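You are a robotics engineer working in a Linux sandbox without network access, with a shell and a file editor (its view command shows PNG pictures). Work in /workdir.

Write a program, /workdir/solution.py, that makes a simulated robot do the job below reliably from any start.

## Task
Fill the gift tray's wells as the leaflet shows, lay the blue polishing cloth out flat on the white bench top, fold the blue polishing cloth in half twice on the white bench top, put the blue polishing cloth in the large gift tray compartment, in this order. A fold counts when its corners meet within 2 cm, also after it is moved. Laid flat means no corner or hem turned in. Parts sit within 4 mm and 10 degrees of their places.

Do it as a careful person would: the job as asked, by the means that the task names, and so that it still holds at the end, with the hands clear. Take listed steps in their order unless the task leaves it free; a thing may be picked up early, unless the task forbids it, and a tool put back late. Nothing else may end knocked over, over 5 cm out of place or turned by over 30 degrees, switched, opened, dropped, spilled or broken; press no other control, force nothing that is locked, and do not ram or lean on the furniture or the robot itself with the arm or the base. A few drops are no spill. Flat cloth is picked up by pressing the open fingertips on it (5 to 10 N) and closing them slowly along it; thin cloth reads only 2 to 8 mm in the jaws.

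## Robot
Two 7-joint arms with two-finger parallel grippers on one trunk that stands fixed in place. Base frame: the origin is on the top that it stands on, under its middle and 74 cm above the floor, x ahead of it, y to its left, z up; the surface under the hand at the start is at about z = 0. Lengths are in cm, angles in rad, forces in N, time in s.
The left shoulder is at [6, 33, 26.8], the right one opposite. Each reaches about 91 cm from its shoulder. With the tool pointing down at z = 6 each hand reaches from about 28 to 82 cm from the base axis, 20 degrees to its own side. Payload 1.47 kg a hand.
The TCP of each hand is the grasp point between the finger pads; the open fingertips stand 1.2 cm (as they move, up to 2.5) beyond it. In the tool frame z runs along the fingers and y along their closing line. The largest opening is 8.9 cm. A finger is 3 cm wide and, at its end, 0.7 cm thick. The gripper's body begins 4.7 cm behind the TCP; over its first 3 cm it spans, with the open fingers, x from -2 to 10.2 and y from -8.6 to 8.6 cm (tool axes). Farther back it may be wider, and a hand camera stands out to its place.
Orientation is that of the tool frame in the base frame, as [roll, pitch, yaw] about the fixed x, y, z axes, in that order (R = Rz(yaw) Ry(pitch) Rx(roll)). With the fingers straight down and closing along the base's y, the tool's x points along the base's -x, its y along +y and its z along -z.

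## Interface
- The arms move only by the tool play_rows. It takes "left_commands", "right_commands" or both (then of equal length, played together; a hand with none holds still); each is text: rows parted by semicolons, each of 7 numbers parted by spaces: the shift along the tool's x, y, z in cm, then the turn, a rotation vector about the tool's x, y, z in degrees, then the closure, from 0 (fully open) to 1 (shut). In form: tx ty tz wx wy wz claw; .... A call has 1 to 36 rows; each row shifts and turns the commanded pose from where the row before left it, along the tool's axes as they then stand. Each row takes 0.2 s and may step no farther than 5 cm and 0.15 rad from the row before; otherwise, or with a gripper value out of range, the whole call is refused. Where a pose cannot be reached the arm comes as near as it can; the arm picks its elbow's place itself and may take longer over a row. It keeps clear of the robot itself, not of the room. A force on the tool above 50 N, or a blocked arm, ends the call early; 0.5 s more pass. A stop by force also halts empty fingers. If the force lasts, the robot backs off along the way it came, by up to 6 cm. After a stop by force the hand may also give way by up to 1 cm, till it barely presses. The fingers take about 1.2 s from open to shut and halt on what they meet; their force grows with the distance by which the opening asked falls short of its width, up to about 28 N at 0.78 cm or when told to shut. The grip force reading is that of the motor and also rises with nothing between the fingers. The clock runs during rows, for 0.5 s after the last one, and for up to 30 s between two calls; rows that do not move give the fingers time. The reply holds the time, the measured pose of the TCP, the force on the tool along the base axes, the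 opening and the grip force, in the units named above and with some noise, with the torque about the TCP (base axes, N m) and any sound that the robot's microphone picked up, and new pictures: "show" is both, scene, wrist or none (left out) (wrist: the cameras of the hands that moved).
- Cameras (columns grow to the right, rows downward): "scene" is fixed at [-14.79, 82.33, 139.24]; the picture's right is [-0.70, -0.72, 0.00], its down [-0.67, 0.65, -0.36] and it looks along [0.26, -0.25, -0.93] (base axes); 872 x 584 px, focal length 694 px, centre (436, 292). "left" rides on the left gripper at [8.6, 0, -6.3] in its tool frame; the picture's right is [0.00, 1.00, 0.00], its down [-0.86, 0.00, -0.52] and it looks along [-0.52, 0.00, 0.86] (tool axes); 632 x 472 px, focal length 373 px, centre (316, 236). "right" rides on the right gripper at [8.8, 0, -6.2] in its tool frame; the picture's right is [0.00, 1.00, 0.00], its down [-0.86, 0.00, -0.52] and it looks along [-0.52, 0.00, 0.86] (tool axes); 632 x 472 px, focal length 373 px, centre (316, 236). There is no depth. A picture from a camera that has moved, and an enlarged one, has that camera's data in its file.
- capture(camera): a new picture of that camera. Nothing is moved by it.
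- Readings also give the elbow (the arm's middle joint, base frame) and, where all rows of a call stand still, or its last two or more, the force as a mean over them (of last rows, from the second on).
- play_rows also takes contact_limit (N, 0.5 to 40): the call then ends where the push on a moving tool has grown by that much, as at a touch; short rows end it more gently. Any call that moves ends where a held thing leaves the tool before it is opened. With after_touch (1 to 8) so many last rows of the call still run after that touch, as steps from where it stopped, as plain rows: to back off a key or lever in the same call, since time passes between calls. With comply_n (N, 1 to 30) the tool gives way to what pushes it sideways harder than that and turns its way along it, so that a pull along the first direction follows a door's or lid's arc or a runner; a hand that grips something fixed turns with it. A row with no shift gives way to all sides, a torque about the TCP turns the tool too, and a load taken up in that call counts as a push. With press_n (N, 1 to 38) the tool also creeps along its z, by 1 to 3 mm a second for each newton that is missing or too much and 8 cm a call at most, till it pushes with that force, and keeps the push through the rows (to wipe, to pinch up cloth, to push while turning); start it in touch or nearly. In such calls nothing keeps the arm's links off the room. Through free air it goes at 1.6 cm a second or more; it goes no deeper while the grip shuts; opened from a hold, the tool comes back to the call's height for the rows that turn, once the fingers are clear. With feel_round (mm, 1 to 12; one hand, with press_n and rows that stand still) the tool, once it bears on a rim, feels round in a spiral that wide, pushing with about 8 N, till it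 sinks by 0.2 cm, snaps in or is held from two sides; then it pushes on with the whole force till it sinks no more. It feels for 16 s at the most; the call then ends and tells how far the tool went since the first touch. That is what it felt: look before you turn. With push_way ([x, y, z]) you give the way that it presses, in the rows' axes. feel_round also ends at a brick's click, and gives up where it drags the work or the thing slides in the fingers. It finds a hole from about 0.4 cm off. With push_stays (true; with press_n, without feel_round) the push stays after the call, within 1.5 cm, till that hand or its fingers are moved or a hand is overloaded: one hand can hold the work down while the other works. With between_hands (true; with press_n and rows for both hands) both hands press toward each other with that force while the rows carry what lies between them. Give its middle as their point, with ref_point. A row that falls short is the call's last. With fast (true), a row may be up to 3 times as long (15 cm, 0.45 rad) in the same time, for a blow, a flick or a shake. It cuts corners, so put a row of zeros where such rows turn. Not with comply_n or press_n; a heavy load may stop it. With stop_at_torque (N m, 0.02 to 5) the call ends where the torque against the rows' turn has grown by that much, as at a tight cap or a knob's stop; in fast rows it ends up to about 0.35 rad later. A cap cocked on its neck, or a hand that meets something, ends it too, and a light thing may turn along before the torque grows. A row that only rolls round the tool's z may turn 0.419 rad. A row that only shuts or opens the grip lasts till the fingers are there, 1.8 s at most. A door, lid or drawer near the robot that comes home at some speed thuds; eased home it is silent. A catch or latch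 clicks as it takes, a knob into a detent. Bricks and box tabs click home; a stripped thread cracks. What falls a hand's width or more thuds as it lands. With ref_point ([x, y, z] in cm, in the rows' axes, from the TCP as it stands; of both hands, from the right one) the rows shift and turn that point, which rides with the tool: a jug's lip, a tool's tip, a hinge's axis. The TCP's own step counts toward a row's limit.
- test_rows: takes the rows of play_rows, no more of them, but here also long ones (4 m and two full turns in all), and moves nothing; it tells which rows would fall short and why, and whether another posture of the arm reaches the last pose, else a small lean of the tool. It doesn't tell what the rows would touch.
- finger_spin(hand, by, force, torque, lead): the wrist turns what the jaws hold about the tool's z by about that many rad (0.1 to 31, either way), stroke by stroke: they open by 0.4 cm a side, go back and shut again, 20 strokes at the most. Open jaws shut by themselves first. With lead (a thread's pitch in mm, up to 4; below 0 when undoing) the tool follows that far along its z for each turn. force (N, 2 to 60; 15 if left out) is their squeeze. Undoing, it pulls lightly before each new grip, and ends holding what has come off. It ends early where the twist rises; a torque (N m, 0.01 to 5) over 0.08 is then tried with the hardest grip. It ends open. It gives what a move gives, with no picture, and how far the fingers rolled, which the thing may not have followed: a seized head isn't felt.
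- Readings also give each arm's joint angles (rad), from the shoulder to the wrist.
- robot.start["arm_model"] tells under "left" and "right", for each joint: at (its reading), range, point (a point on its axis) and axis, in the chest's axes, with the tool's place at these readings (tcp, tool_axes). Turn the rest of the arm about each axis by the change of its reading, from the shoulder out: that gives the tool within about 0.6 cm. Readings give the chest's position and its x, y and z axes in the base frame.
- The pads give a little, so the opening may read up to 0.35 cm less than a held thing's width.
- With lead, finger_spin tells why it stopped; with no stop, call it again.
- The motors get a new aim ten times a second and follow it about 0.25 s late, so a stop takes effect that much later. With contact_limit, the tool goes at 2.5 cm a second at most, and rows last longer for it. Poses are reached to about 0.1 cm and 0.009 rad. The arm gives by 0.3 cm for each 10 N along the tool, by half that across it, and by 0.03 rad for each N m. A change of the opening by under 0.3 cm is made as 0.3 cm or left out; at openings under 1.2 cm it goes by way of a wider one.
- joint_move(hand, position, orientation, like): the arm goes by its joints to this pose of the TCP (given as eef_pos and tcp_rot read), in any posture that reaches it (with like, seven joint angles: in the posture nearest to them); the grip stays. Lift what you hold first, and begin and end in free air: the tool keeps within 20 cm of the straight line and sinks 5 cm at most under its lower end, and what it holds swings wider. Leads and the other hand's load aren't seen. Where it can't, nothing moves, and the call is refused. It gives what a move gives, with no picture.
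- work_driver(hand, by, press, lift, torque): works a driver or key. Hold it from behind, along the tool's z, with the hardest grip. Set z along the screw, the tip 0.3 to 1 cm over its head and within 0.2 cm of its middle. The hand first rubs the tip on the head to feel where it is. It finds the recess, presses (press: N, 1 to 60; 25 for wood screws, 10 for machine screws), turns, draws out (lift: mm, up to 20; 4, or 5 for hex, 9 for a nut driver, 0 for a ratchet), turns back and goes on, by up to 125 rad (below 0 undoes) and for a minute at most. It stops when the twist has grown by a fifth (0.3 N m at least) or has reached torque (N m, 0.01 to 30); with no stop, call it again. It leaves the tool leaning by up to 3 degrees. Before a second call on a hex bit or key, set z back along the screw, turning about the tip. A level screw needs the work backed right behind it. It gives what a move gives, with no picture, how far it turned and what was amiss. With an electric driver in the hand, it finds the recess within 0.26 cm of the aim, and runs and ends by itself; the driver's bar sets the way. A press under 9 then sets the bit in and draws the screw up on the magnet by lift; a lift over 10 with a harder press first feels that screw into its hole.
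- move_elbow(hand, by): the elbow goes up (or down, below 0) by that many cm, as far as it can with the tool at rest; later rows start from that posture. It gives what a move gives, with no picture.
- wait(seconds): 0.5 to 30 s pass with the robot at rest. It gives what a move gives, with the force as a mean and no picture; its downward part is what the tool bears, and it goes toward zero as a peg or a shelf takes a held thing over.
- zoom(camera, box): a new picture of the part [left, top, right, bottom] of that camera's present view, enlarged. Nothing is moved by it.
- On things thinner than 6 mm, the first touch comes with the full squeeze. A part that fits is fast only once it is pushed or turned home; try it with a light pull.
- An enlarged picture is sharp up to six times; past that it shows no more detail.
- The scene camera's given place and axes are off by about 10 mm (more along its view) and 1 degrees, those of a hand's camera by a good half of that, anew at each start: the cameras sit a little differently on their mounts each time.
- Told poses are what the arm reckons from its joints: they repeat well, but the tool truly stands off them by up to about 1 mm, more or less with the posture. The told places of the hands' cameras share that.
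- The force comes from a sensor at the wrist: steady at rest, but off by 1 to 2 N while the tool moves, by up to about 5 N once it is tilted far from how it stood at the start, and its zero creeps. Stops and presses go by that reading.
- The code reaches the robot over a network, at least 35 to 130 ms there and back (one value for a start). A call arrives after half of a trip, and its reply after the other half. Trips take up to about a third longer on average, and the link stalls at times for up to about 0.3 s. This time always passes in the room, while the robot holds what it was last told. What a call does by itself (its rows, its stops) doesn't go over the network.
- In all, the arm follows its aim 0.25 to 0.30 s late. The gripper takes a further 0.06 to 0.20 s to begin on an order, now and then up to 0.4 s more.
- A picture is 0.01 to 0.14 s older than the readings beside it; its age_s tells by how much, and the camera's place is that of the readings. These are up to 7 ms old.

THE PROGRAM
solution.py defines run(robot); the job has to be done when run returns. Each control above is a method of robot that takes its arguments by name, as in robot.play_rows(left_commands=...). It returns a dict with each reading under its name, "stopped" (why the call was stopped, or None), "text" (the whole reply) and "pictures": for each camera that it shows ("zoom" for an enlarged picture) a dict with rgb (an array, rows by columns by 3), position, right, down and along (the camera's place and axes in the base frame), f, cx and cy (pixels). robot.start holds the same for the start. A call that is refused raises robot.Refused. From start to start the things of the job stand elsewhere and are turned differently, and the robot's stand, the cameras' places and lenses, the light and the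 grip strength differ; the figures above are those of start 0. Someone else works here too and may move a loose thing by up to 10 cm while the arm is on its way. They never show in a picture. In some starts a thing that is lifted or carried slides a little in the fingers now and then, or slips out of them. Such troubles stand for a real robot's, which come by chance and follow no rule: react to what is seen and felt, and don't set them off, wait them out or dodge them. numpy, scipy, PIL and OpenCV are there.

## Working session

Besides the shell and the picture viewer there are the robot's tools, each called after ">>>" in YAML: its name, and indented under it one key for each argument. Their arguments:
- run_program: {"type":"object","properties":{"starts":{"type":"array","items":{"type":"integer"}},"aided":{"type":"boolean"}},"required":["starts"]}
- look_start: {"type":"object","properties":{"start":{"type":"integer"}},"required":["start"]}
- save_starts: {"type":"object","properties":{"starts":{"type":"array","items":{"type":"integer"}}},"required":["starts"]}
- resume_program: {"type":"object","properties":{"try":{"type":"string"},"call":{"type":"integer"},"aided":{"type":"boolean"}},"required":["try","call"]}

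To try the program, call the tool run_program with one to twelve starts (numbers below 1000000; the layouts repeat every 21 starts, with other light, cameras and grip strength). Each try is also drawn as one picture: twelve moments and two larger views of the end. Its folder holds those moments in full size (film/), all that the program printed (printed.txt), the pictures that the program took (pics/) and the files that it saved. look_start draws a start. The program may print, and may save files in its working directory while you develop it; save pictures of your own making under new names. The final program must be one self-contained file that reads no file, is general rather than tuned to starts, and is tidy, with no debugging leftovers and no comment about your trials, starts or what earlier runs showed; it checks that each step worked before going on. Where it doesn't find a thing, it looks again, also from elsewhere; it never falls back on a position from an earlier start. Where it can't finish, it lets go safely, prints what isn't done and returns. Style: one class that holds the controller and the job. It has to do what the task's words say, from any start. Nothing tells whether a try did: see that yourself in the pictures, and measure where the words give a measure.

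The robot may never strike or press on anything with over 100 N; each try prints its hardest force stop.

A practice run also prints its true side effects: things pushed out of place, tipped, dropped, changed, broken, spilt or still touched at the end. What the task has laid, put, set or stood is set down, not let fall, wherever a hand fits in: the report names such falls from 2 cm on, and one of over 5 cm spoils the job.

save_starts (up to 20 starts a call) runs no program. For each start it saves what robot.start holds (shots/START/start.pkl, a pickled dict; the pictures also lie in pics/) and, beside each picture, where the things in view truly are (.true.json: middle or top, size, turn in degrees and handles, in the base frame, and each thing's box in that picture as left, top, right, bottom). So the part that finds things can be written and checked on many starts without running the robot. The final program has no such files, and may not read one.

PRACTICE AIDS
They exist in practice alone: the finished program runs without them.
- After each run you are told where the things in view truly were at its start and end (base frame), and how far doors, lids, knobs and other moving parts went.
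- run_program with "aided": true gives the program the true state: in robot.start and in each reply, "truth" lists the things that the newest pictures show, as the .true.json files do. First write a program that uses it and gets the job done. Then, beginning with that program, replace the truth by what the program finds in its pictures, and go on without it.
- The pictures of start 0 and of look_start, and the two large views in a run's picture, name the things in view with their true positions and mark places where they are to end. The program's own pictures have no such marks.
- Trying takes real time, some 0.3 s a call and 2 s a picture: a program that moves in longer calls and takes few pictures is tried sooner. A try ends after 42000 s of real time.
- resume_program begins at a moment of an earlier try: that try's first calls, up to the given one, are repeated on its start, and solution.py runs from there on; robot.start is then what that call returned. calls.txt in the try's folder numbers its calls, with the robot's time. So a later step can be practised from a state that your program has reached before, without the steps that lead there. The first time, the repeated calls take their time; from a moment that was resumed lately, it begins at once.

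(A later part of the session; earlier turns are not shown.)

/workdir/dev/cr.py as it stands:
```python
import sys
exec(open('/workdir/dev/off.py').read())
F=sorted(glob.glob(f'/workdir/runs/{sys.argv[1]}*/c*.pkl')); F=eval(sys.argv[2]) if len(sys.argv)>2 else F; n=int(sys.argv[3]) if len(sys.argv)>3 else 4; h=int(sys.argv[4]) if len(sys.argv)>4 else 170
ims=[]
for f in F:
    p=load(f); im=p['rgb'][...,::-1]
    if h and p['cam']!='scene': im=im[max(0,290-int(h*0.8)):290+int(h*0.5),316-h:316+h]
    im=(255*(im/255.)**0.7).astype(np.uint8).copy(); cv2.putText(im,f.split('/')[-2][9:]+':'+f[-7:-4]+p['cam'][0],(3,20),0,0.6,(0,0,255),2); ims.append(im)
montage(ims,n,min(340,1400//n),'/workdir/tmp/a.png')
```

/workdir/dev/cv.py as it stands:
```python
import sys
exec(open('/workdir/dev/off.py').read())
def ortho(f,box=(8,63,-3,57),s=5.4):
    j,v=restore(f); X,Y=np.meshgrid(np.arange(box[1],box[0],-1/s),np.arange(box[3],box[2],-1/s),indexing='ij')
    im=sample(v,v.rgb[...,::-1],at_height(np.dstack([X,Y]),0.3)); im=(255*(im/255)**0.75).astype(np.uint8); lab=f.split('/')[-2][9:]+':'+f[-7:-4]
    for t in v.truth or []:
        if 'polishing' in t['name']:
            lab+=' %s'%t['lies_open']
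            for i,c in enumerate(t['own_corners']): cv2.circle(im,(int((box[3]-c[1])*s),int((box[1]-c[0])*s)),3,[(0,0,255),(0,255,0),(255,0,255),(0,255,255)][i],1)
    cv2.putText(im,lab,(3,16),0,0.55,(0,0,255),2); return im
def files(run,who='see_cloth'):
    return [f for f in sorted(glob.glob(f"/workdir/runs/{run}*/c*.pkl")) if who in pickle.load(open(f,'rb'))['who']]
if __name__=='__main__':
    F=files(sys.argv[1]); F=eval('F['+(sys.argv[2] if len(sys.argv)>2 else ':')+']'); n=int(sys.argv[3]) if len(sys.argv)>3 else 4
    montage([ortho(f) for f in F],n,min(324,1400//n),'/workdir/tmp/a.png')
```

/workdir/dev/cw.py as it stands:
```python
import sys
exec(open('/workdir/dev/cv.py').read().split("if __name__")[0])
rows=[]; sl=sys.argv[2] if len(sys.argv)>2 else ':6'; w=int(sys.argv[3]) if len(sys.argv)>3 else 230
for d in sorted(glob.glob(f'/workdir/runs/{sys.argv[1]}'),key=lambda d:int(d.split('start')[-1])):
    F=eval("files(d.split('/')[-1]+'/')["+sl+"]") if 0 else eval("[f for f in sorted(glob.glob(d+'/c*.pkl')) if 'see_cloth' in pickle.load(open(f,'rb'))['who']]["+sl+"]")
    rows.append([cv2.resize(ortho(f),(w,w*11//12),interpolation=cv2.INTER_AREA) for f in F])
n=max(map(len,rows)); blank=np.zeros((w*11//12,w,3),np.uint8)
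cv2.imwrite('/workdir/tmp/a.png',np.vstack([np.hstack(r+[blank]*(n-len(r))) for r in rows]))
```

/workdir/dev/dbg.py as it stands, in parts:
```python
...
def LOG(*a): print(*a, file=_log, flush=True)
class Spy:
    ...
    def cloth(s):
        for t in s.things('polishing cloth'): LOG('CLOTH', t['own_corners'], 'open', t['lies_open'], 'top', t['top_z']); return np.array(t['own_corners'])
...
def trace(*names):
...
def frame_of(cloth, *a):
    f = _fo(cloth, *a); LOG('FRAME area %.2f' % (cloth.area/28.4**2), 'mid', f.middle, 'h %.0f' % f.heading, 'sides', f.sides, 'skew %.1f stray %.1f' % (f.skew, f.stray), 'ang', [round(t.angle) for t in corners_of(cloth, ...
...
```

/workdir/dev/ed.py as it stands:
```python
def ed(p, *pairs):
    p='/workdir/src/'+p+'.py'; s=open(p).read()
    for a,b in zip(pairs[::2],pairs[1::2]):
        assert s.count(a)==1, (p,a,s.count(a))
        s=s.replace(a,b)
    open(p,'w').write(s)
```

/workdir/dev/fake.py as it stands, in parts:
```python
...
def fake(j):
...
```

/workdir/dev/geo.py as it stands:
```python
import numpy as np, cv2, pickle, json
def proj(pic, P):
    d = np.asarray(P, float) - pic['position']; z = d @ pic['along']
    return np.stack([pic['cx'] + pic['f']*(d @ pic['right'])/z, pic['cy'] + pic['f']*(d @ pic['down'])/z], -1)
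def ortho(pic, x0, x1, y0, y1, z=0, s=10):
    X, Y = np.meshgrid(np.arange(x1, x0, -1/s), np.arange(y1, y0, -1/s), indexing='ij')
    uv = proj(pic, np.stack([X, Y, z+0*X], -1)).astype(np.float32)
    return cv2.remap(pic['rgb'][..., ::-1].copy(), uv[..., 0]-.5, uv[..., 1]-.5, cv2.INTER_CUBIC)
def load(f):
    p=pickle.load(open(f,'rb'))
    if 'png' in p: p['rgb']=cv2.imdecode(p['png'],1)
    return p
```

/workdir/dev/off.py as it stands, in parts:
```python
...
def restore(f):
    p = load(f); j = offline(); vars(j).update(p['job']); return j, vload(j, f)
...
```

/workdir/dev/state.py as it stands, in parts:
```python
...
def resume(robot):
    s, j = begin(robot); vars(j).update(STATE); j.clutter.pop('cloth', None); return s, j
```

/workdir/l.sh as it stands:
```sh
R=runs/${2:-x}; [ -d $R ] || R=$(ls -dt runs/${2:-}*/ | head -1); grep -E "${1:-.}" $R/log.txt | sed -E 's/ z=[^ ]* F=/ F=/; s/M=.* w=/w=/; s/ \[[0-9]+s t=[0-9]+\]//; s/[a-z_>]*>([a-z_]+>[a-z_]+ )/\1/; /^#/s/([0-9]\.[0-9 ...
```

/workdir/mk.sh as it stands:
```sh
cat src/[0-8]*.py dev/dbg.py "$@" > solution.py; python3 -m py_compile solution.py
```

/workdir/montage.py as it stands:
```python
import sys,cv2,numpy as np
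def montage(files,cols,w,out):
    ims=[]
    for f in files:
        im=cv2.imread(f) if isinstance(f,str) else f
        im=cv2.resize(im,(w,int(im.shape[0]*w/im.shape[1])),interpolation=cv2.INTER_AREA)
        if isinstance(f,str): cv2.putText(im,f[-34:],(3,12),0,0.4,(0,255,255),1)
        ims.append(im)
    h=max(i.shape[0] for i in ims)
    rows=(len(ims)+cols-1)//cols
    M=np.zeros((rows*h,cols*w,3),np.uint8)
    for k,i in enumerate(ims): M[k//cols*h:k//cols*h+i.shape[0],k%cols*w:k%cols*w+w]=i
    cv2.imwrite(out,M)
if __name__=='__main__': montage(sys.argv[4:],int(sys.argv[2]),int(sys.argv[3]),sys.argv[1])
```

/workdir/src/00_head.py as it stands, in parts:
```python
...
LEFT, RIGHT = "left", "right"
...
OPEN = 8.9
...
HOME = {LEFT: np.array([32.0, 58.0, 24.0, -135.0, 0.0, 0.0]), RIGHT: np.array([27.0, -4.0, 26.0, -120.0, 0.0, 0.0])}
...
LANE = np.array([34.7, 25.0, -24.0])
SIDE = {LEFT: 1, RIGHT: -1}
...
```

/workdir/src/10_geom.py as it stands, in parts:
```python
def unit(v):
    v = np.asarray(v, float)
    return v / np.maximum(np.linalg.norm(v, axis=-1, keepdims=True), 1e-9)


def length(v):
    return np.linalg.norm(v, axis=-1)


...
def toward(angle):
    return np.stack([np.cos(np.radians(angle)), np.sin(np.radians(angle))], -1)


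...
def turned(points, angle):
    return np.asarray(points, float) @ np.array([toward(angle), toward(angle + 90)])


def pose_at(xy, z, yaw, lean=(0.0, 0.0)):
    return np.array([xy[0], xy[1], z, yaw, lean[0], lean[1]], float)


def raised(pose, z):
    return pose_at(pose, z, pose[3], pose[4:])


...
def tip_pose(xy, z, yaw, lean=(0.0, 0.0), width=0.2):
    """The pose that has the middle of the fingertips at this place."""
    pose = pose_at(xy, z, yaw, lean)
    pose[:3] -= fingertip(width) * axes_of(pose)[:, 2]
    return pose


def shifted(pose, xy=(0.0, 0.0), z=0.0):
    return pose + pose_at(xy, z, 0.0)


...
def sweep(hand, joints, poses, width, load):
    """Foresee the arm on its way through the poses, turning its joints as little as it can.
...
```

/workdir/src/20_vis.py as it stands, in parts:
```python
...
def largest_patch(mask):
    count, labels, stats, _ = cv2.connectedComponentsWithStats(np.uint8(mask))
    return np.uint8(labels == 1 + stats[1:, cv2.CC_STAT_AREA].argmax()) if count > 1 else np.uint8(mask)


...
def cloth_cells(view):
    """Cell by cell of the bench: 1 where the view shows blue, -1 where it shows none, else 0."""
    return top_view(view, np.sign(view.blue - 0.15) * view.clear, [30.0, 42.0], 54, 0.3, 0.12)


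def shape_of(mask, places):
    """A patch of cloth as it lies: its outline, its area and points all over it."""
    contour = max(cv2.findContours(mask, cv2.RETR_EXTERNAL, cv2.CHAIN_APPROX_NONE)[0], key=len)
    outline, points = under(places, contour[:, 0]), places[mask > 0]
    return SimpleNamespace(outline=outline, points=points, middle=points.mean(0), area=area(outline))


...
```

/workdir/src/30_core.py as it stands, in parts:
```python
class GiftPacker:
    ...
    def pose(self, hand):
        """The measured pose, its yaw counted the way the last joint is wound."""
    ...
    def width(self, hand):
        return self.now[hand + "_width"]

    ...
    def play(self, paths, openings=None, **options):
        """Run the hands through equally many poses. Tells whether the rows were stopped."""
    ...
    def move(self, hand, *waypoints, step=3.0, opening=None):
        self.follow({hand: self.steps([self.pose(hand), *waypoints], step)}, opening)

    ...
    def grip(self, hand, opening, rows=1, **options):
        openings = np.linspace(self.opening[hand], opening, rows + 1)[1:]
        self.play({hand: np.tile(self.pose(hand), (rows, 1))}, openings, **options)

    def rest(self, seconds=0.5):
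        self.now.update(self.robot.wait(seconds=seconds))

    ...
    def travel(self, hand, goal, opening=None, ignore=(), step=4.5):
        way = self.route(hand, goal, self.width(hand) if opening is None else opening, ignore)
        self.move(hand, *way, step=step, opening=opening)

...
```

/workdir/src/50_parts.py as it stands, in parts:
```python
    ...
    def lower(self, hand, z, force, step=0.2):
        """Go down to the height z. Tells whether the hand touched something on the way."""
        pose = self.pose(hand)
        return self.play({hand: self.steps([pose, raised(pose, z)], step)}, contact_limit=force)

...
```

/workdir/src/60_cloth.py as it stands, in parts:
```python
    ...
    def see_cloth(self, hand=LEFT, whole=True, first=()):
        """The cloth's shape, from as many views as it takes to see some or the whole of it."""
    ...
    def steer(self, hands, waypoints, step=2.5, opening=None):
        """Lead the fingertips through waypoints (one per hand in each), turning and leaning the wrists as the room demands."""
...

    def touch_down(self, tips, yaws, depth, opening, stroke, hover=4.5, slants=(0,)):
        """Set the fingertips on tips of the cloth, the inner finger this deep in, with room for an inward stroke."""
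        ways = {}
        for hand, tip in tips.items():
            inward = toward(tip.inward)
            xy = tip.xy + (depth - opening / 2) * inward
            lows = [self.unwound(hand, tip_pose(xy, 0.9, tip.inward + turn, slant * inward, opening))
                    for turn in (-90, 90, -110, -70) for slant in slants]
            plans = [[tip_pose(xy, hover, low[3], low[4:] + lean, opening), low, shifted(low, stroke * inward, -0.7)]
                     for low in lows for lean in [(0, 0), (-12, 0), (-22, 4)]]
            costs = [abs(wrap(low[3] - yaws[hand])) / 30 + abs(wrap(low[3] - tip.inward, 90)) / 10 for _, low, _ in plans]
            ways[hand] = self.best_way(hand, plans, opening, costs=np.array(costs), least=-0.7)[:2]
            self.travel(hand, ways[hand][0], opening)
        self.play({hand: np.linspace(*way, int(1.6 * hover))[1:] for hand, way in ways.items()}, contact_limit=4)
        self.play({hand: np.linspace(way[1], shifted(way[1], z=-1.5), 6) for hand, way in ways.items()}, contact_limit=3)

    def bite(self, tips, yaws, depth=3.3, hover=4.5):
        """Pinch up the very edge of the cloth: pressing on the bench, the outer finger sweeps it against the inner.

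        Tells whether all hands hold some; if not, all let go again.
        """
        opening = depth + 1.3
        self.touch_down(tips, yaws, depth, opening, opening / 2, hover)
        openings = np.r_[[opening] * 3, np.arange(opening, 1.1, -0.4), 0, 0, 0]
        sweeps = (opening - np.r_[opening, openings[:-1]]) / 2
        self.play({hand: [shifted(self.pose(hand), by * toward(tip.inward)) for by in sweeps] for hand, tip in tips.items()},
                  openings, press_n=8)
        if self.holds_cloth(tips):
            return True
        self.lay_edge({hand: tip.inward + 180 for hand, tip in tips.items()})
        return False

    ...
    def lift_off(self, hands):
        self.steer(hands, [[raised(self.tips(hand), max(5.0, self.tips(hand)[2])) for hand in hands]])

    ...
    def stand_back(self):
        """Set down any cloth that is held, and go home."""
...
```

View /workdir/tmp/a.png

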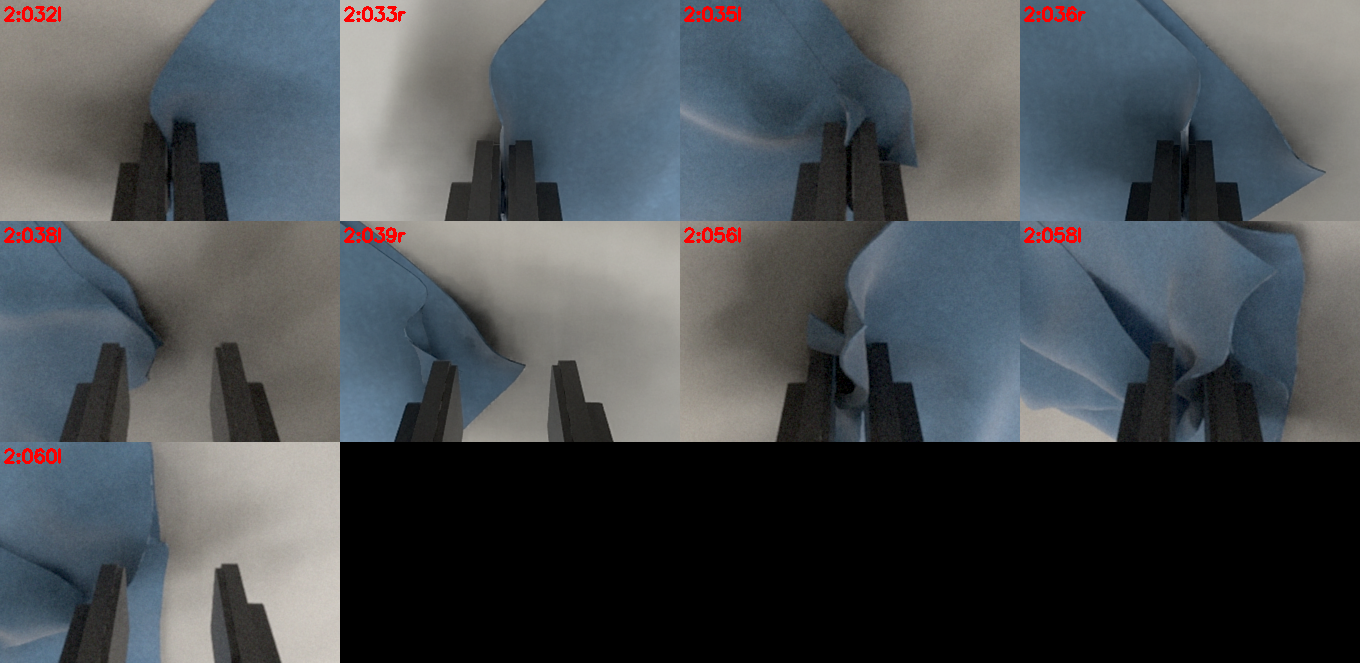

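```bash
cd /workdir; cat > dev/e33.py <<'E'
def shot(j, tag, c, yaw, i=3):
    j.move(LEFT, raised(j.pose(LEFT), max(7, j.pose(LEFT)[2])), pose_at(c - 7*toward(yaw), 5, yaw), opening=OPEN); j.robot.capture(camera=LEFT)
    C = j.robot.cloth(); LOG('TIP', j.robot.n, tag, C[i], 'sides', length(C[i,:2]-C[i-1,:2]).round(1), length(C[i,:2]-C[(i+1)%4,:2]).round(1))
@guarded
def run(robot):
    s, j = resume(robot); trace('bite'); j.stand_back(); cloth = j.see_cloth(); f = frame_of(cloth); c = f.corners[3]; inward = f.heading-45; yaw = inward-90; u = toward(inward)
    j.travel(LEFT, pose_at(c, 8, yaw)); shot(j, 'start', c, yaw)
    def at(d, z, lean=0): return [pose_at(c + d*u, z, yaw, -lean*u)]
    def take():
        j.robot.capture(camera=LEFT); C = j.robot.cloth()
        j.bite({LEFT: SimpleNamespace(xy=C[3,:2], inward=inward)}, {LEFT: yaw}); j.robot.capture(camera=LEFT); j.robot.cloth()
    for tag, way in [('peel', [at(6, 6), at(10, 9), at(5, 4.5)]), ('rev1', [at(6, 6), at(10, 8), at(14, 6), at(10, 8), at(5, 4.5)]), ('rev2', [at(6, 6), at(10, 8), at(14, 3), at(10, 8), at(5, 4.5)])]:
        take()
        for w in way: j.steer([LEFT], [w], 1.0)
        j.robot.capture(camera=LEFT); j.robot.cloth()
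        j.grip(LEFT, 2.5); j.robot.capture(camera=LEFT); j.robot.cloth()
        j.steer([LEFT], [at(1, 4), at(-2, 2.5)], 0.6)
        shot(j, tag, c, yaw)
    j.grip(LEFT, 0.0)
    for d in (4, 3.2, 2.4, 1.6, 0.8):
        j.steer([LEFT], [at(d+1.2, 2), at(d+.5, 0.7), at(d, 0.4)], 0.6); j.play({LEFT: [j.pose(LEFT)]*8}, press_n=12)
    shot(j, 'pat', c, yaw)
    j.rest(30); shot(j, 'rest', c, yaw)
E
sh mk.sh dev/state.py dev/e33.py
```

```text
(no output)
```

>>> resume_program:
  try: "065_start2"
  call: 283
  aided: true

```text
start 2: the program ran to its end; ended at 590 s after 75 calls; force stops 0; side effects: none; picture: runs/068_start2/film.png
truly, at the start (base frame, cm): gift tray middle [16.7, 78.7, 1.1], turned -90.0 degrees; napkin ring middle [36.5, 51.2, 1.4], turned -115.0 degrees; thimble middle [41.9, 33.0, 1.4], turned -81.0 degrees; napkin ring middle [31.8, 61.0, 1.4], turned -109.0 degrees; pill pot middle [33.7, 41.7, 1.6], turned -77.0 degrees; polish phial middle [24.8, 63.9, 2.6], turned -66.0 degrees; brooch mount middle [17.0, 93.6, 1.3], turned -89.0 degrees; blue polishing cloth middle [19.5, 44.7, 1.6], its own corners [[13.6, 49.4, 0.1], [9.6, 43.4, 1.0], [29.2, 41.0, 0.1], [22.7, 53.4, 0.1]], 26% lying open; white bench top top [29.6, 19.2, 0.0], turned -90.0 degrees; large gift tray compartment top [10.5, 78.7, 0.4], turned -90.0 degrees; yellow t-shirt middle [19.9, -7.1, 3.2], its own corners (two of the hem, then the upper outer ends) [[12.0, -7.5, 0.1], [19.2, -6.7, 0.1], [24.8, -16.9, 0.1], [14.4, 0.6, 0.1]], the middle of its top edge [28.3, -9.3, 0.5], 20% lying open
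truly, at the end (base frame, cm): gift tray middle [16.7, 78.7, 1.1], turned -90.0 degrees; napkin ring middle [23.3, 72.2, 1.9], turned -145.0 degrees; thimble middle [23.3, 78.7, 1.9], turned -96.0 degrees; napkin ring middle [23.3, 85.1, 1.9], turned -123.0 degrees; pill pot middle [29.4, 85.2, 2.1], turned -123.0 degrees; polish phial middle [29.4, 78.6, 3.1], turned -66.0 degrees; brooch mount middle [29.4, 72.3, 1.8], turned -90.0 degrees; blue polishing cloth middle [33.6, 27.1, 0.1], its own corners [[14.4, 19.7, 0.1], [40.3, 9.5, 0.1], [52.5, 33.5, 0.3], [27.7, 43.4, 0.1]], 97% lying open; large gift tray compartment top [10.5, 78.7, 0.4], turned -90.0 degrees; yellow t-shirt middle [19.9, -7.1, 3.2], its own corners (two of the hem, then the upper outer ends) [[12.0, -7.5, 0.1], [19.2, -6.7, 0.1], [24.8, -16.9, 0.1], [14.4, 0.6, 0.1]], the middle of its top edge [28.3, -9.3, 0.5], 20% lying open; leaflet middle [51.7, 72.5, 13.3], turned -93.0 degrees
```

```bash
cd /workdir; sh l.sh 'TIP|CLOTH|FRAME|!!|= bite' 068_start2;  python3 dev/cr.py 068_start2 "F[1:]" 5 150
```

```text
CLOTH [[15.2, 17.1, 0.1], [41.3, 7.1, 0.1], [53.0, 31.6, 0.3], [27.4, 42.7, 0.4]] open 0.98 top 0.9
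FRAME area 1.02 mid [34.2 24.94] h -24 sides [28.97 28.88 28.84 28.53] skew 0.1 stray 1.6 ang [107, 104, 94, 158]
CLOTH [[15.2, 17.1, 0.1], [41.3, 7.1, 0.1], [53.0, 31.6, 0.3], [27.4, 42.7, 0.4]] open 0.98 top 0.9
TIP 10 start [27.4 42.7 0.4] sides 27.9 28.4
CLOTH [[15.2, 17.1, 0.1], [41.3, 7.1, 0.1], [53.0, 31.6, 0.3], [27.4, 42.7, 0.4]] open 0.98 top 0.9
 = bite True 
CLOTH [[15.2, 17.4, 0.1], [41.1, 7.4, 0.1], [53.0, 31.6, 0.3], [29.0, 39.8, 0.0]] open 0.94 top 1.8
CLOTH [[15.2, 17.4, 0.1], [41.1, 7.4, 0.1], [53.0, 31.6, 0.3], [29.0, 39.4, 4.4]] open 0.94 top 6.3
CLOTH [[15.2, 17.4, 0.1], [41.1, 7.4, 0.1], [53.0, 31.6, 0.3], [27.9, 42.5, 0.1]] open 0.97 top 1.3
CLOTH [[15.2, 17.4, 0.1], [41.1, 7.4, 0.1], [53.0, 31.6, 0.3], [27.9, 42.5, 0.1]] open 0.97 top 1.3
TIP 25 peel [27.9 42.5 0.1] sides 27.4 28.1
CLOTH [[15.2, 17.4, 0.1], [41.1, 7.4, 0.1], [53.0, 31.6, 0.3], [27.9, 42.5, 0.1]] open 0.97 top 1.3
 = bite True 
CLOTH [[15.1, 17.8, 0.1], [41.0, 7.8, 0.1], [53.0, 32.0, 0.3], [29.1, 39.5, 0.0]] open 0.94 top 2.0
CLOTH [[15.1, 17.7, 0.1], [41.0, 8.0, 0.1], [52.7, 32.6, 0.3], [28.6, 39.2, 4.4]] open 0.93 top 6.4
CLOTH [[15.1, 17.7, 0.1], [41.0, 8.0, 0.1], [52.7, 32.6, 0.3], [27.4, 42.4, 0.1]] open 0.97 top 1.4
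CLOTH [[15.1, 17.7, 0.1], [41.0, 8.0, 0.1], [52.7, 32.6, 0.3], [27.4, 42.4, 0.1]] open 0.97 top 1.4
TIP 42 rev1 [27.4 42.4 0.1] sides 27.1 27.6
CLOTH [[15.1, 17.7, 0.1], [41.0, 8.0, 0.1], [52.7, 32.6, 0.3], [27.4, 42.4, 0.1]] open 0.97 top 1.4
 = bite True 
CLOTH [[15.0, 18.0, 0.1], [40.9, 8.4, 0.1], [52.7, 32.6, 0.3], [28.7, 39.4, 0.0]] open 0.94 top 2.0
CLOTH [[14.9, 18.0, 0.1], [40.9, 8.4, 0.1], [52.7, 32.6, 0.3], [28.7, 39.3, 4.5]] open 0.93 top 6.4
CLOTH [[14.9, 18.0, 0.1], [40.9, 8.4, 0.1], [52.7, 32.6, 0.3], [27.7, 41.8, 0.1]] open 0.96 top 1.2
CLOTH [[14.9, 18.0, 0.1], [40.9, 8.4, 0.1], [52.7, 32.6, 0.3], [27.7, 41.8, 0.1]] open 0.96 top 1.2
TIP 59 rev2 [27.7 41.8 0.1] sides 26.6 27.0
CLOTH [[14.4, 19.7, 0.1], [40.3, 9.5, 0.1], [52.5, 33.5, 0.3], [27.7, 43.4, 0.1]] open 0.97 top 0.8
TIP 72 pat [27.7 43.4 0.1] sides 26.7 27.2
CLOTH [[14.4, 19.7, 0.1], [40.3, 9.5, 0.1], [52.5, 33.5, 0.3], [27.7, 43.4, 0.1]] open 0.97 top 0.8
TIP 75 rest [27.7 43.4 0.1] sides 26.7 27.2
```

View /workdir/tmp/a.png

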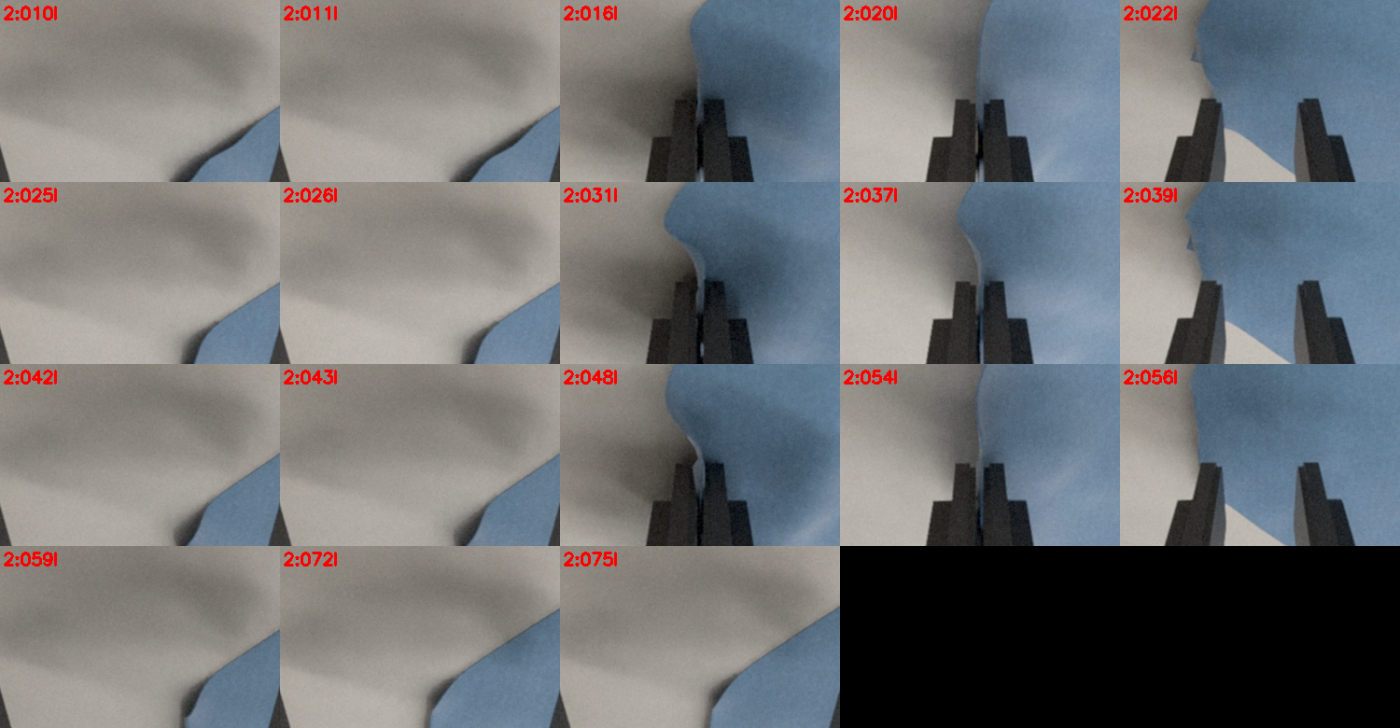

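```bash
cd /workdir; cat > dev/e34.py <<'E'
def cap(j, tag):
    j.robot.capture(camera=LEFT); C = j.robot.cloth(); LOG('TIP', j.robot.n, tag, 'sides', length(C[:,:2]-np.roll(C[:,:2],-1,0)).round(1), C[:,2])
def pinch(j, xy, yaw, opening):
    j.travel(LEFT, tip_pose(xy, 3, yaw), opening); j.lower(LEFT, 1.0, 3, 0.25)
    o = np.r_[[opening]*3, np.arange(opening, 1.1, -0.4), 0, 0, 0]
    j.play({LEFT: [j.pose(LEFT)]*len(o)}, o, press_n=7)
def lift_drop(j, tag, z=6):
    cap(j, tag); p = j.pose(LEFT); j.move(LEFT, shifted(p, z=z), step=1); j.rest(3); cap(j, tag+' up'); j.move(LEFT, shifted(p, z=2.5), step=1); j.grip(LEFT, OPEN); j.rest(3); cap(j, tag+' down')
@guarded
def run(robot):
    s, j = resume(robot); trace('bite'); j.stand_back(); cloth = j.see_cloth(); f = frame_of(cloth); c = f.corners[3]; h = f.heading
    pinch(j, c+6*toward(h-45), h-45, 4); lift_drop(j, 'bisector')
    j.bite({LEFT: SimpleNamespace(xy=(f.corners[0]+c)/2, inward=h-90)}, {LEFT: h-180}); lift_drop(j, 'hembite')
    pinch(j, c+12*toward(h-90)+2.2*toward(h), h-180, 4); lift_drop(j, 'hemridge')
    pinch(j, f.middle, h-135, 4); lift_drop(j, 'diag')
    j.see_cloth()
E
sh mk.sh dev/state.py dev/e34.py
```

```text
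(no output)
```

>>> resume_program:
  try: "065_start2"
  call: 283
  aided: true

```text
start 2: the program ran to its end; ended at 572 s after 58 calls; force stops 0; side effects: none; picture: runs/069_start2/film.png
truly, at the start (base frame, cm): gift tray middle [16.7, 78.7, 1.1], turned -90.0 degrees; napkin ring middle [36.5, 51.2, 1.4], turned -115.0 degrees; thimble middle [41.9, 33.0, 1.4], turned -81.0 degrees; napkin ring middle [31.8, 61.0, 1.4], turned -109.0 degrees; pill pot middle [33.7, 41.7, 1.6], turned -77.0 degrees; polish phial middle [24.8, 63.9, 2.6], turned -66.0 degrees; brooch mount middle [17.0, 93.6, 1.3], turned -89.0 degrees; blue polishing cloth middle [19.5, 44.7, 1.6], its own corners [[13.6, 49.4, 0.1], [9.6, 43.4, 1.0], [29.2, 41.0, 0.1], [22.7, 53.4, 0.1]], 26% lying open; white bench top top [29.6, 19.2, 0.0], turned -90.0 degrees; large gift tray compartment top [10.5, 78.7, 0.4], turned -90.0 degrees; yellow t-shirt middle [19.9, -7.1, 3.2], its own corners (two of the hem, then the upper outer ends) [[12.0, -7.5, 0.1], [19.2, -6.7, 0.1], [24.8, -16.9, 0.1], [14.4, 0.6, 0.1]], the middle of its top edge [28.3, -9.3, 0.5], 20% lying open
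truly, at the end (base frame, cm): gift tray middle [16.7, 78.7, 1.1], turned -90.0 degrees; napkin ring middle [23.3, 72.2, 1.9], turned -145.0 degrees; thimble middle [23.3, 78.7, 1.9], turned -96.0 degrees; napkin ring middle [23.3, 85.1, 1.9], turned -123.0 degrees; pill pot middle [29.4, 85.2, 2.1], turned -123.0 degrees; polish phial middle [29.4, 78.6, 3.1], turned -66.0 degrees; brooch mount middle [29.4, 72.3, 1.8], turned -90.0 degrees; blue polishing cloth middle [35.2, 25.8, 0.9], its own corners [[22.1, 20.9, 0.1], [36.4, 10.6, 0.1], [50.2, 34.2, 0.4], [30.2, 35.1, 0.4]], 54% lying open; white bench top top [29.6, 19.2, 0.0], turned -90.0 degrees; large gift tray compartment top [10.5, 78.7, 0.4], turned -90.0 degrees; yellow t-shirt middle [19.9, -7.1, 3.2], its own corners (two of the hem, then the upper outer ends) [[12.0, -7.5, 0.1], [19.2, -6.7, 0.1], [24.8, -16.9, 0.1], [14.4, 0.6, 0.1]], the middle of its top edge [28.3, -9.3, 0.5], 20% lying open; leaflet middle [51.7, 72.5, 13.3], turned -93.0 degrees
```

```bash
cd /workdir; sh l.sh 'TIP|FRAME|!!|= bite|Error' 069_start2;  python3 dev/cr.py 069_start2 "F[1:13]" 6 170
```

```text
FRAME area 1.02 mid [34.2 24.9] h -24 sides [29.03 28.94 28.66 28.49] skew 0.2 stray 1.6 ang [106, 106, 90, 161]
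TIP 11 bisector sides [28.2 27.7 25.8 26.1] [0.1 0.1 0.3 0.6]
TIP 14 bisector up sides [27.9 27.6 22.7 20.9] [0.1 0.1 0.3 0.4]
TIP 18 bisector down sides [27.9 27.6 22.8 21.4] [0.1 0.1 0.3 0.1]
 = bite True 
TIP 23 hembite sides [27.8 27.6 22.8 22.4] [0.1 0.1 0.3 0.1]
TIP 26 hembite up sides [27.8 26.7 18.9 22.4] [0.1 0.1 0.2 0.1]
TIP 30 hembite down sides [27.8 26.3 19.8 22.5] [0.1 0.1 0.1 0.1]
TIP 34 hemridge sides [28.3 26.4 21.7 18.6] [0.1 0.1 0.1 0.1]
TIP 37 hemridge up sides [28.3 26.6 22.3 16.9] [0.1 0.1 0.1 0.1]
TIP 41 hemridge down sides [28.1 26.6 22.5 17.7] [0.1 0.1 0.1 0.1]
TIP 45 diag sides [25.5 26.9 18.4 13.4] [0.1 0.1 0.1 0.6]
TIP 48 diag up sides [17.4 26.9 18.9 14. ] [0.1 0.1 0.5 0.3]
TIP 52 diag down sides [17.6 27.2 19.9 15.4] [0.1 0.1 0.4 0.4]
```

View /workdir/tmp/a.png

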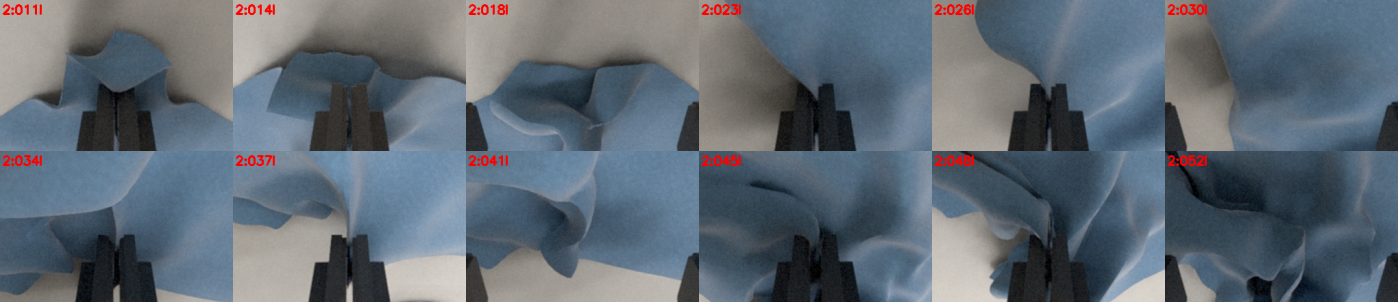

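```bash
cd /workdir; cat > dev/e35.py <<'E'
def cap(j, tag, hands=SIDE):
    for h in hands: j.robot.capture(camera=h)
    C = j.robot.cloth(); L = turned(C[:,:2]-LANE[:2], -LANE[2]); LOG('TIP', j.robot.n, tag, np.c_[L, C[:,2]].round(1).tolist(), [j.width(h) for h in hands])
@guarded
def run(robot):
    s, j = resume(robot); trace('bite'); j.stand_back(); cloth = j.see_cloth(); f = frame_of(cloth); h = f.heading; u = toward(h)
    near = {LEFT: f.corners[3] + 4.5*unit(f.corners[2]-f.corners[3]), RIGHT: f.corners[2] + 4.5*unit(f.corners[3]-f.corners[2])}
    j.bite({k: SimpleNamespace(xy=xy, inward=h) for k, xy in near.items()}, {k: h-90 for k in SIDE}, 3.0); cap(j, 'bite')
    def at(d, z): return [pose_at(xy + d*u, z, h-90) for xy in near.values()]
    j.steer(SIDE, [at(4, 2.2), at(9, 7), at(14, 9), at(21, 7), at(25.5, 3)], 1.8); cap(j, 'land')
    j.play({k: [j.pose(k)]*2 for k in SIDE}, 5.0); j.rest(2); cap(j, 'open')
    j.steer(SIDE, [at(28, 2.5), at(31, 1.2)], 0.6); cap(j, 'push')
    j.lift_off(SIDE); j.stand_back(); frame_of(j.see_cloth())
E
sh mk.sh dev/state.py dev/e35.py
```

```text
(no output)
```

>>> resume_program:
  try: "065_start2"
  call: 283
  aided: true

```text
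start 2: the program ran to its end; ended at 460 s after 9 calls; force stops 0; side effects: none; picture: runs/070_start2/film.png
truly, at the start (base frame, cm): gift tray middle [16.7, 78.7, 1.1], turned -90.0 degrees; napkin ring middle [36.5, 51.2, 1.4], turned -115.0 degrees; thimble middle [41.9, 33.0, 1.4], turned -81.0 degrees; napkin ring middle [31.8, 61.0, 1.4], turned -109.0 degrees; pill pot middle [33.7, 41.7, 1.6], turned -77.0 degrees; polish phial middle [24.8, 63.9, 2.6], turned -66.0 degrees; brooch mount middle [17.0, 93.6, 1.3], turned -89.0 degrees; blue polishing cloth middle [19.5, 44.7, 1.6], its own corners [[13.6, 49.4, 0.1], [9.6, 43.4, 1.0], [29.2, 41.0, 0.1], [22.7, 53.4, 0.1]], 26% lying open; white bench top top [29.6, 19.2, 0.0], turned -90.0 degrees; large gift tray compartment top [10.5, 78.7, 0.4], turned -90.0 degrees; yellow t-shirt middle [19.9, -7.1, 3.2], its own corners (two of the hem, then the upper outer ends) [[12.0, -7.5, 0.1], [19.2, -6.7, 0.1], [24.8, -16.9, 0.1], [14.4, 0.6, 0.1]], the middle of its top edge [28.3, -9.3, 0.5], 20% lying open
truly, at the end (base frame, cm): gift tray middle [16.7, 78.7, 1.1], turned -90.0 degrees; napkin ring middle [23.3, 72.2, 1.9], turned -145.0 degrees; thimble middle [23.3, 78.7, 1.9], turned -96.0 degrees; napkin ring middle [23.3, 85.1, 1.9], turned -123.0 degrees; pill pot middle [29.4, 85.2, 2.1], turned -123.0 degrees; polish phial middle [29.4, 78.6, 3.1], turned -66.0 degrees; brooch mount middle [29.4, 72.3, 1.8], turned -90.0 degrees; blue polishing cloth middle [34.3, 24.7, 0.1], its own corners [[15.2, 17.1, 0.1], [41.3, 7.1, 0.1], [53.0, 31.6, 0.3], [27.4, 42.7, 0.4]], 98% lying open; white bench top top [29.6, 19.2, 0.0], turned -90.0 degrees; large gift tray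 compartment top [10.5, 78.7, 0.4], turned -90.0 degrees; yellow t-shirt middle [19.9, -7.1, 3.2], its own corners (two of the hem, then the upper outer ends) [[12.0, -7.5, 0.1], [19.2, -6.7, 0.1], [24.8, -16.9, 0.1], [14.4, 0.6, 0.1]], the middle of its top edge [28.3, -9.3, 0.5], 20% lying open; leaflet middle [51.7, 72.5, 13.3], turned -93.0 degrees
FAIL RuntimeError('the right hand fell short of its goal')
```

```bash
cd /workdir; sh l.sh 'TIP|FRAME|!!|= bite|Error|steer' 070_start2;  python3 dev/cr.py 070_start2 "F[1:9:2]+F[2:9:2]" 4 190
```

```text
FRAME area 1.02 mid [34.2 24.94] h -24 sides [28.97 28.88 28.84 28.53] skew 0.1 stray 1.6 ang [107, 104, 94, 158]
 !! right hand OOR: row 8 (row 8: the arm would meet the other arm; short by 2.7 cm and 0.0 rad)
 raise RuntimeError(f"the {hand} hand fell short of its goal")
RuntimeError: the right hand fell short of its goalTraceback (most recent call last):
  File "/workdir/dev/cr.py", line 9, in <module>
    montage(ims,n,min(340,1400//n),'/workdir/tmp/a.png')
    ~~~~~~~^^^^^^^^^^^^^^^^^^^^^^^^^^^^^^^^^^^^^^^^^^^^^
  File "/workdir/montage.py", line 9, in montage
    h=max(i.shape[0] for i in ims)
ValueError: max() iterable argument is empty
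```

```bash
cd /workdir; sh l.sh '^#[89]' 070_start2; cat > tmp/f3.py <<'E'
exec(open('/workdir/dev/off.py').read()); exec(open('/workdir/dev/fake.py').read())
j,v=restore('/workdir/runs/066_start2/c006.pkl'); fake(j)
print([x['range'] for x in j.robot.start['arm_model']['right']['joints']] if 'joints' in j.robot.start['arm_model']['right'] else j.robot.start['arm_model']['right'].keys())
cells, places = cloth_cells(v); cloth=shape_of(largest_patch(cells>0),places); f=frame_of(cloth); h=f.heading
j.travel(LEFT,HOME[LEFT])
near = {LEFT: f.corners[3] + 4.5*unit(f.corners[2]-f.corners[3]), RIGHT: f.corners[2] + 4.5*unit(f.corners[3]-f.corners[2])}
j.bite({k: SimpleNamespace(xy=xy, inward=h) for k, xy in near.items()}, {k: h-90 for k in SIDE}, 3.0)
A={k:sweep(k,j.now[k+'_joint angles'],[j.pose(k)],4,[]) for k in SIDE}; l,r=A.values()
d=length(l.centres[0][:,None]-r.centres[0])-l.radii[:,None]-r.radii
for i in np.argsort(d.ravel())[:8]: a,b=np.unravel_index(i,d.shape); print(a,b,d[a,b].round(1),l.centres[0][a],r.centres[0][b])
E
python3 tmp/f3.py
```

```text
#8 travel>move l [ 25.8 39.5 6.8 -113.8 0.0 0.0] F=[-0.3 -0.1 0.5] w=4.28
#9 travel>move r [ 18.4 19.3 8.5 -114.4 0.2 -0.1] F=[ 0. -0.1 0.1] w=4.23
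dict_keys(['at', 'range', 'point', 'axis', 'slides', 'tcp', 'tool_axes'])
0s travel m=3.1 [  32   58   24 -135    0    0]
1s touch_down>travel m=-0.4 [  26   39    7 -114    0    0]
0s touch_down>travel m=3.8 [  18   21    7 -114    0    0]
0s bite>touch_down m=-0.4 [  26   39    3 -114    0    0] [  18   21    3 -114    0    0]
0s bite>touch_down m=-1.0 [  26   39    2 -114    0    0] [  18   21    2 -114    0    0]
0s bite m=-1.0 [  28   38    2 -114    0    0] [  20   21    2 -114    0    0]
18 21 3.8 [26.06 39.27 13.5 ] [23.81 29.71 10.9 ]
17 21 3.9 [29.72 37.67 13.5 ] [23.81 29.71 10.9 ]
16 21 5.5 [27.89 38.47 18.5 ] [23.81 29.71 10.9 ]
18 20 5.8 [26.06 39.27 13.5 ] [23.28 28.52  8.8 ]
17 20 5.8 [29.72 37.67 13.5 ] [23.28 28.52  8.8 ]
11 14 5.9 [20.85 35.62 27.18] [19.79 20.55 26.  ]
11 13 6.1 [20.85 35.62 27.18] [19.79 20.55 29.5 ]
11 15 6.6 [20.85 35.62 27.18] [19.79 20.55 22.5 ]
```

```bash
cd /workdir; python3 -c "
import pickle; s=pickle.load(open('shots/1/start.pkl','rb')); print(s['arm_model']['right']['range'])"
python3 - <<'E'
exec(open('/workdir/dev/ed.py').read())
ed('60_cloth',", hover=4.5, slants=(0,)):",", hover=4.5):",
"""tip.inward + turn, slant * inward, opening))
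                    for turn in (-90, 90, -110, -70) for slant in slants]""","""tip.inward + turn, getattr(tip, "lean", (0, 0)), opening))
                    for turn in (-90, 90, -110, -70)]""")
E
sed -i 's/SimpleNamespace(xy=xy, inward=h)/SimpleNamespace(xy=xy, inward=h, lean=lean[k])/; s/for xy in near.values()\]/for k, xy in near.items()]/; s/z, h-90) for/z, h-90, lean[k]) for/; s/^    near = /    lean = {k: SIDE[k]*7*toward(h+90) for k in SIDE}\n    near = /; s/4\.5\*/4.0*/g' dev/e35.py; sh mk.sh dev/state.py dev/e35.py
```

```text
[[-3.05433, 3.05433], [-2.02458, 2.05949], [-3.05433, 3.05433], [-0.05236, 3.15905], [-3.05433, 3.05433], [-1.65806, 3.10669], [-3.05433, 3.05433]]
```

>>> resume_program:
  try: "065_start2"
  call: 283
  aided: true

```text
start 2: the program ran to its end; ended at 492 s after 32 calls; force stops 0; side effects: none; picture: runs/071_start2/film.png
truly, at the start (base frame, cm): gift tray middle [16.7, 78.7, 1.1], turned -90.0 degrees; napkin ring middle [36.5, 51.2, 1.4], turned -115.0 degrees; thimble middle [41.9, 33.0, 1.4], turned -81.0 degrees; napkin ring middle [31.8, 61.0, 1.4], turned -109.0 degrees; pill pot middle [33.7, 41.7, 1.6], turned -77.0 degrees; polish phial middle [24.8, 63.9, 2.6], turned -66.0 degrees; brooch mount middle [17.0, 93.6, 1.3], turned -89.0 degrees; blue polishing cloth middle [19.5, 44.7, 1.6], its own corners [[13.6, 49.4, 0.1], [9.6, 43.4, 1.0], [29.2, 41.0, 0.1], [22.7, 53.4, 0.1]], 26% lying open; white bench top top [29.6, 19.2, 0.0], turned -90.0 degrees; large gift tray compartment top [10.5, 78.7, 0.4], turned -90.0 degrees; yellow t-shirt middle [19.9, -7.1, 3.2], its own corners (two of the hem, then the upper outer ends) [[12.0, -7.5, 0.1], [19.2, -6.7, 0.1], [24.8, -16.9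, 0.1], [14.4, 0.6, 0.1]], the middle of its top edge [28.3, -9.3, 0.5], 20% lying open
truly, at the end (base frame, cm): gift tray middle [16.7, 78.7, 1.1], turned -90.0 degrees; napkin ring middle [23.3, 72.2, 1.9], turned -145.0 degrees; thimble middle [23.3, 78.7, 1.9], turned -96.0 degrees; napkin ring middle [23.3, 85.1, 1.9], turned -123.0 degrees; pill pot middle [29.4, 85.2, 2.1], turned -123.0 degrees; polish phial middle [29.4, 78.6, 3.1], turned -66.0 degrees; brooch mount middle [29.4, 72.3, 1.8], turned -90.0 degrees; blue polishing cloth middle [41.3, 21.7, 0.3], its own corners [[40.7, 5.6, 2.2], [41.2, 7.4, 0.1], [52.9, 31.8, 0.3], [52.5, 31.1, 1.3]], 49% lying open; white bench top top [29.6, 19.2, 0.0], turned -90.0 degrees; large gift tray compartment top [10.5, 78.7, 0.4], turned -90.0 degrees; yellow t-shirt middle [19.9, -7.1, 3.2], its own corners (two of the hem, then the upper outer ends) [[12.0, -7.5, 0.1], [19.2, -6.7, 0.1], [24.8, -16.9, 0.1], [14.4, 0.6, 0.1]], the middle of its top edge [28.3, -9.3, 0.5], 20% lying open; leaflet middle [51.7, 72.5, 13.3], turned -93.0 degrees
```

```bash
cd /workdir; sh l.sh 'TIP|FRAME|!!|= bite|Error|steer' 071_start2;  python3 dev/cr.py 071_start2 "F[1:9:2]+F[2:9:2]" 4 190
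```

```text
FRAME area 1.02 mid [34.24 24.94] h -24 sides [29.05 28.88 28.66 28.53] skew 0.2 stray 1.6 ang [111, 103, 90, 156]
 !! right hand OOR: row 8 (row 8: the arm would meet the other arm; short by 0.6 cm and 0.0 rad)
 = bite True 
TIP 14 bite [[-13.5, -14.1, 0.3], [13.0, -13.5, 0.1], [13.9, 13.6, 0.3], [-12.5, 12.8, 1.1]] [0.24, 0.2]
#15 steer l [ 48.7 30.0 5.0 -110.9 4.1 8.8] F=[-0.4 -0.1 0. ] w=0.24
#15 steer r [ 40.1 10.5 4.9 -113.7 -2.9 -6.0] F=[-0.1 0.1 0.3] w=0.2
TIP 17 land [[9.6, -14.9, 2.6], [13.0, -13.5, 0.1], [13.9, 13.6, 0.3], [9.8, 12.6, 3.4]] [0.24, 0.2]
TIP 21 open [[12.3, -15.0, 2.8], [13.1, -13.4, 0.1], [13.9, 13.6, 0.3], [13.5, 12.9, 1.5]] [5.0, 4.96]
#22 steer l [ 53.6 28.1 3.7 -120.1 -0.6 9.2] F=[-0.3 -0.1 0.2] w=5.0
#22 steer r [ 44.7 8.6 3.6 -110.4 -9.1 -4.7] F=[-0.1 0.1 0.2] w=4.96
TIP 24 push [[13.8, -15.4, 1.5], [13.1, -13.4, 0.1], [13.9, 13.6, 0.1], [13.8, 12.9, 0.7]] [5.0, 4.96]
#25 lift_off>steer l [ 53.5 28.4 7.4 -118.9 -3.0 16.6] F=[-0.3 0. 0.6] w=5.0
#25 lift_off>steer r [ 44.2 8.7 7.3 -111.8 -21.6 -2.6] F=[0.1 0.2 0.3] w=4.96
FRAME area 0.52 mid [41.27 21.76] h -25 sides [29.61 14.08 28.97 14.48] skew 0.5 stray 1.2 ang [104, 85, 77, 88]
```

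View /workdir/tmp/a.png

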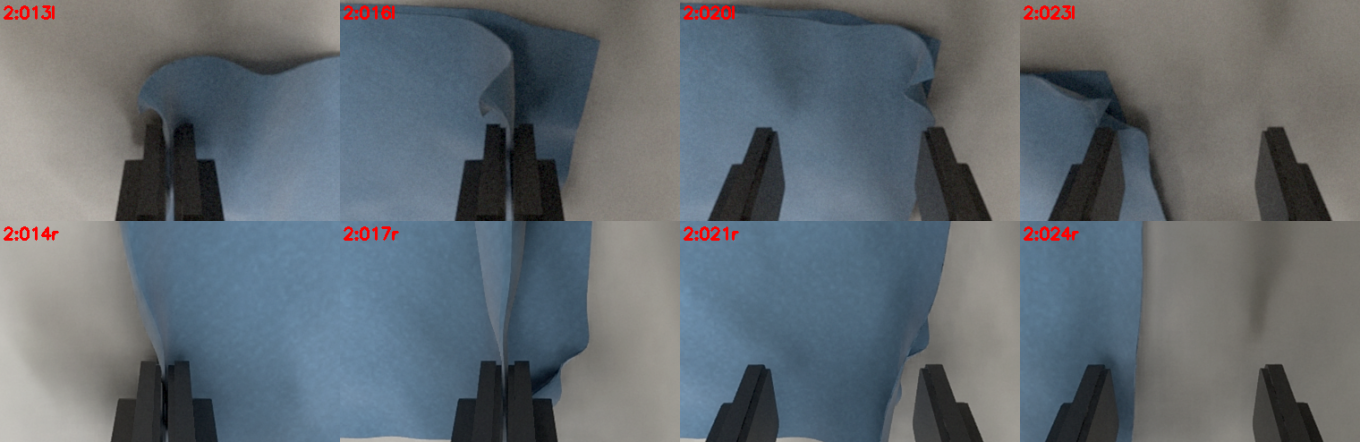

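```bash
cd /workdir; python3 dev/cw.py '063_*' 0:5 240; ls -d runs/06[123]_*
```

```text
runs/061_start0
runs/061_start1
runs/061_start2
runs/061_start3
runs/061_start4
runs/061_start5
runs/062_start11
runs/062_start14
runs/062_start16
runs/062_start17
runs/062_start18
runs/062_start4
runs/063_start0
runs/063_start1
runs/063_start2
runs/063_start3
runs/063_start7
runs/063_start8
```

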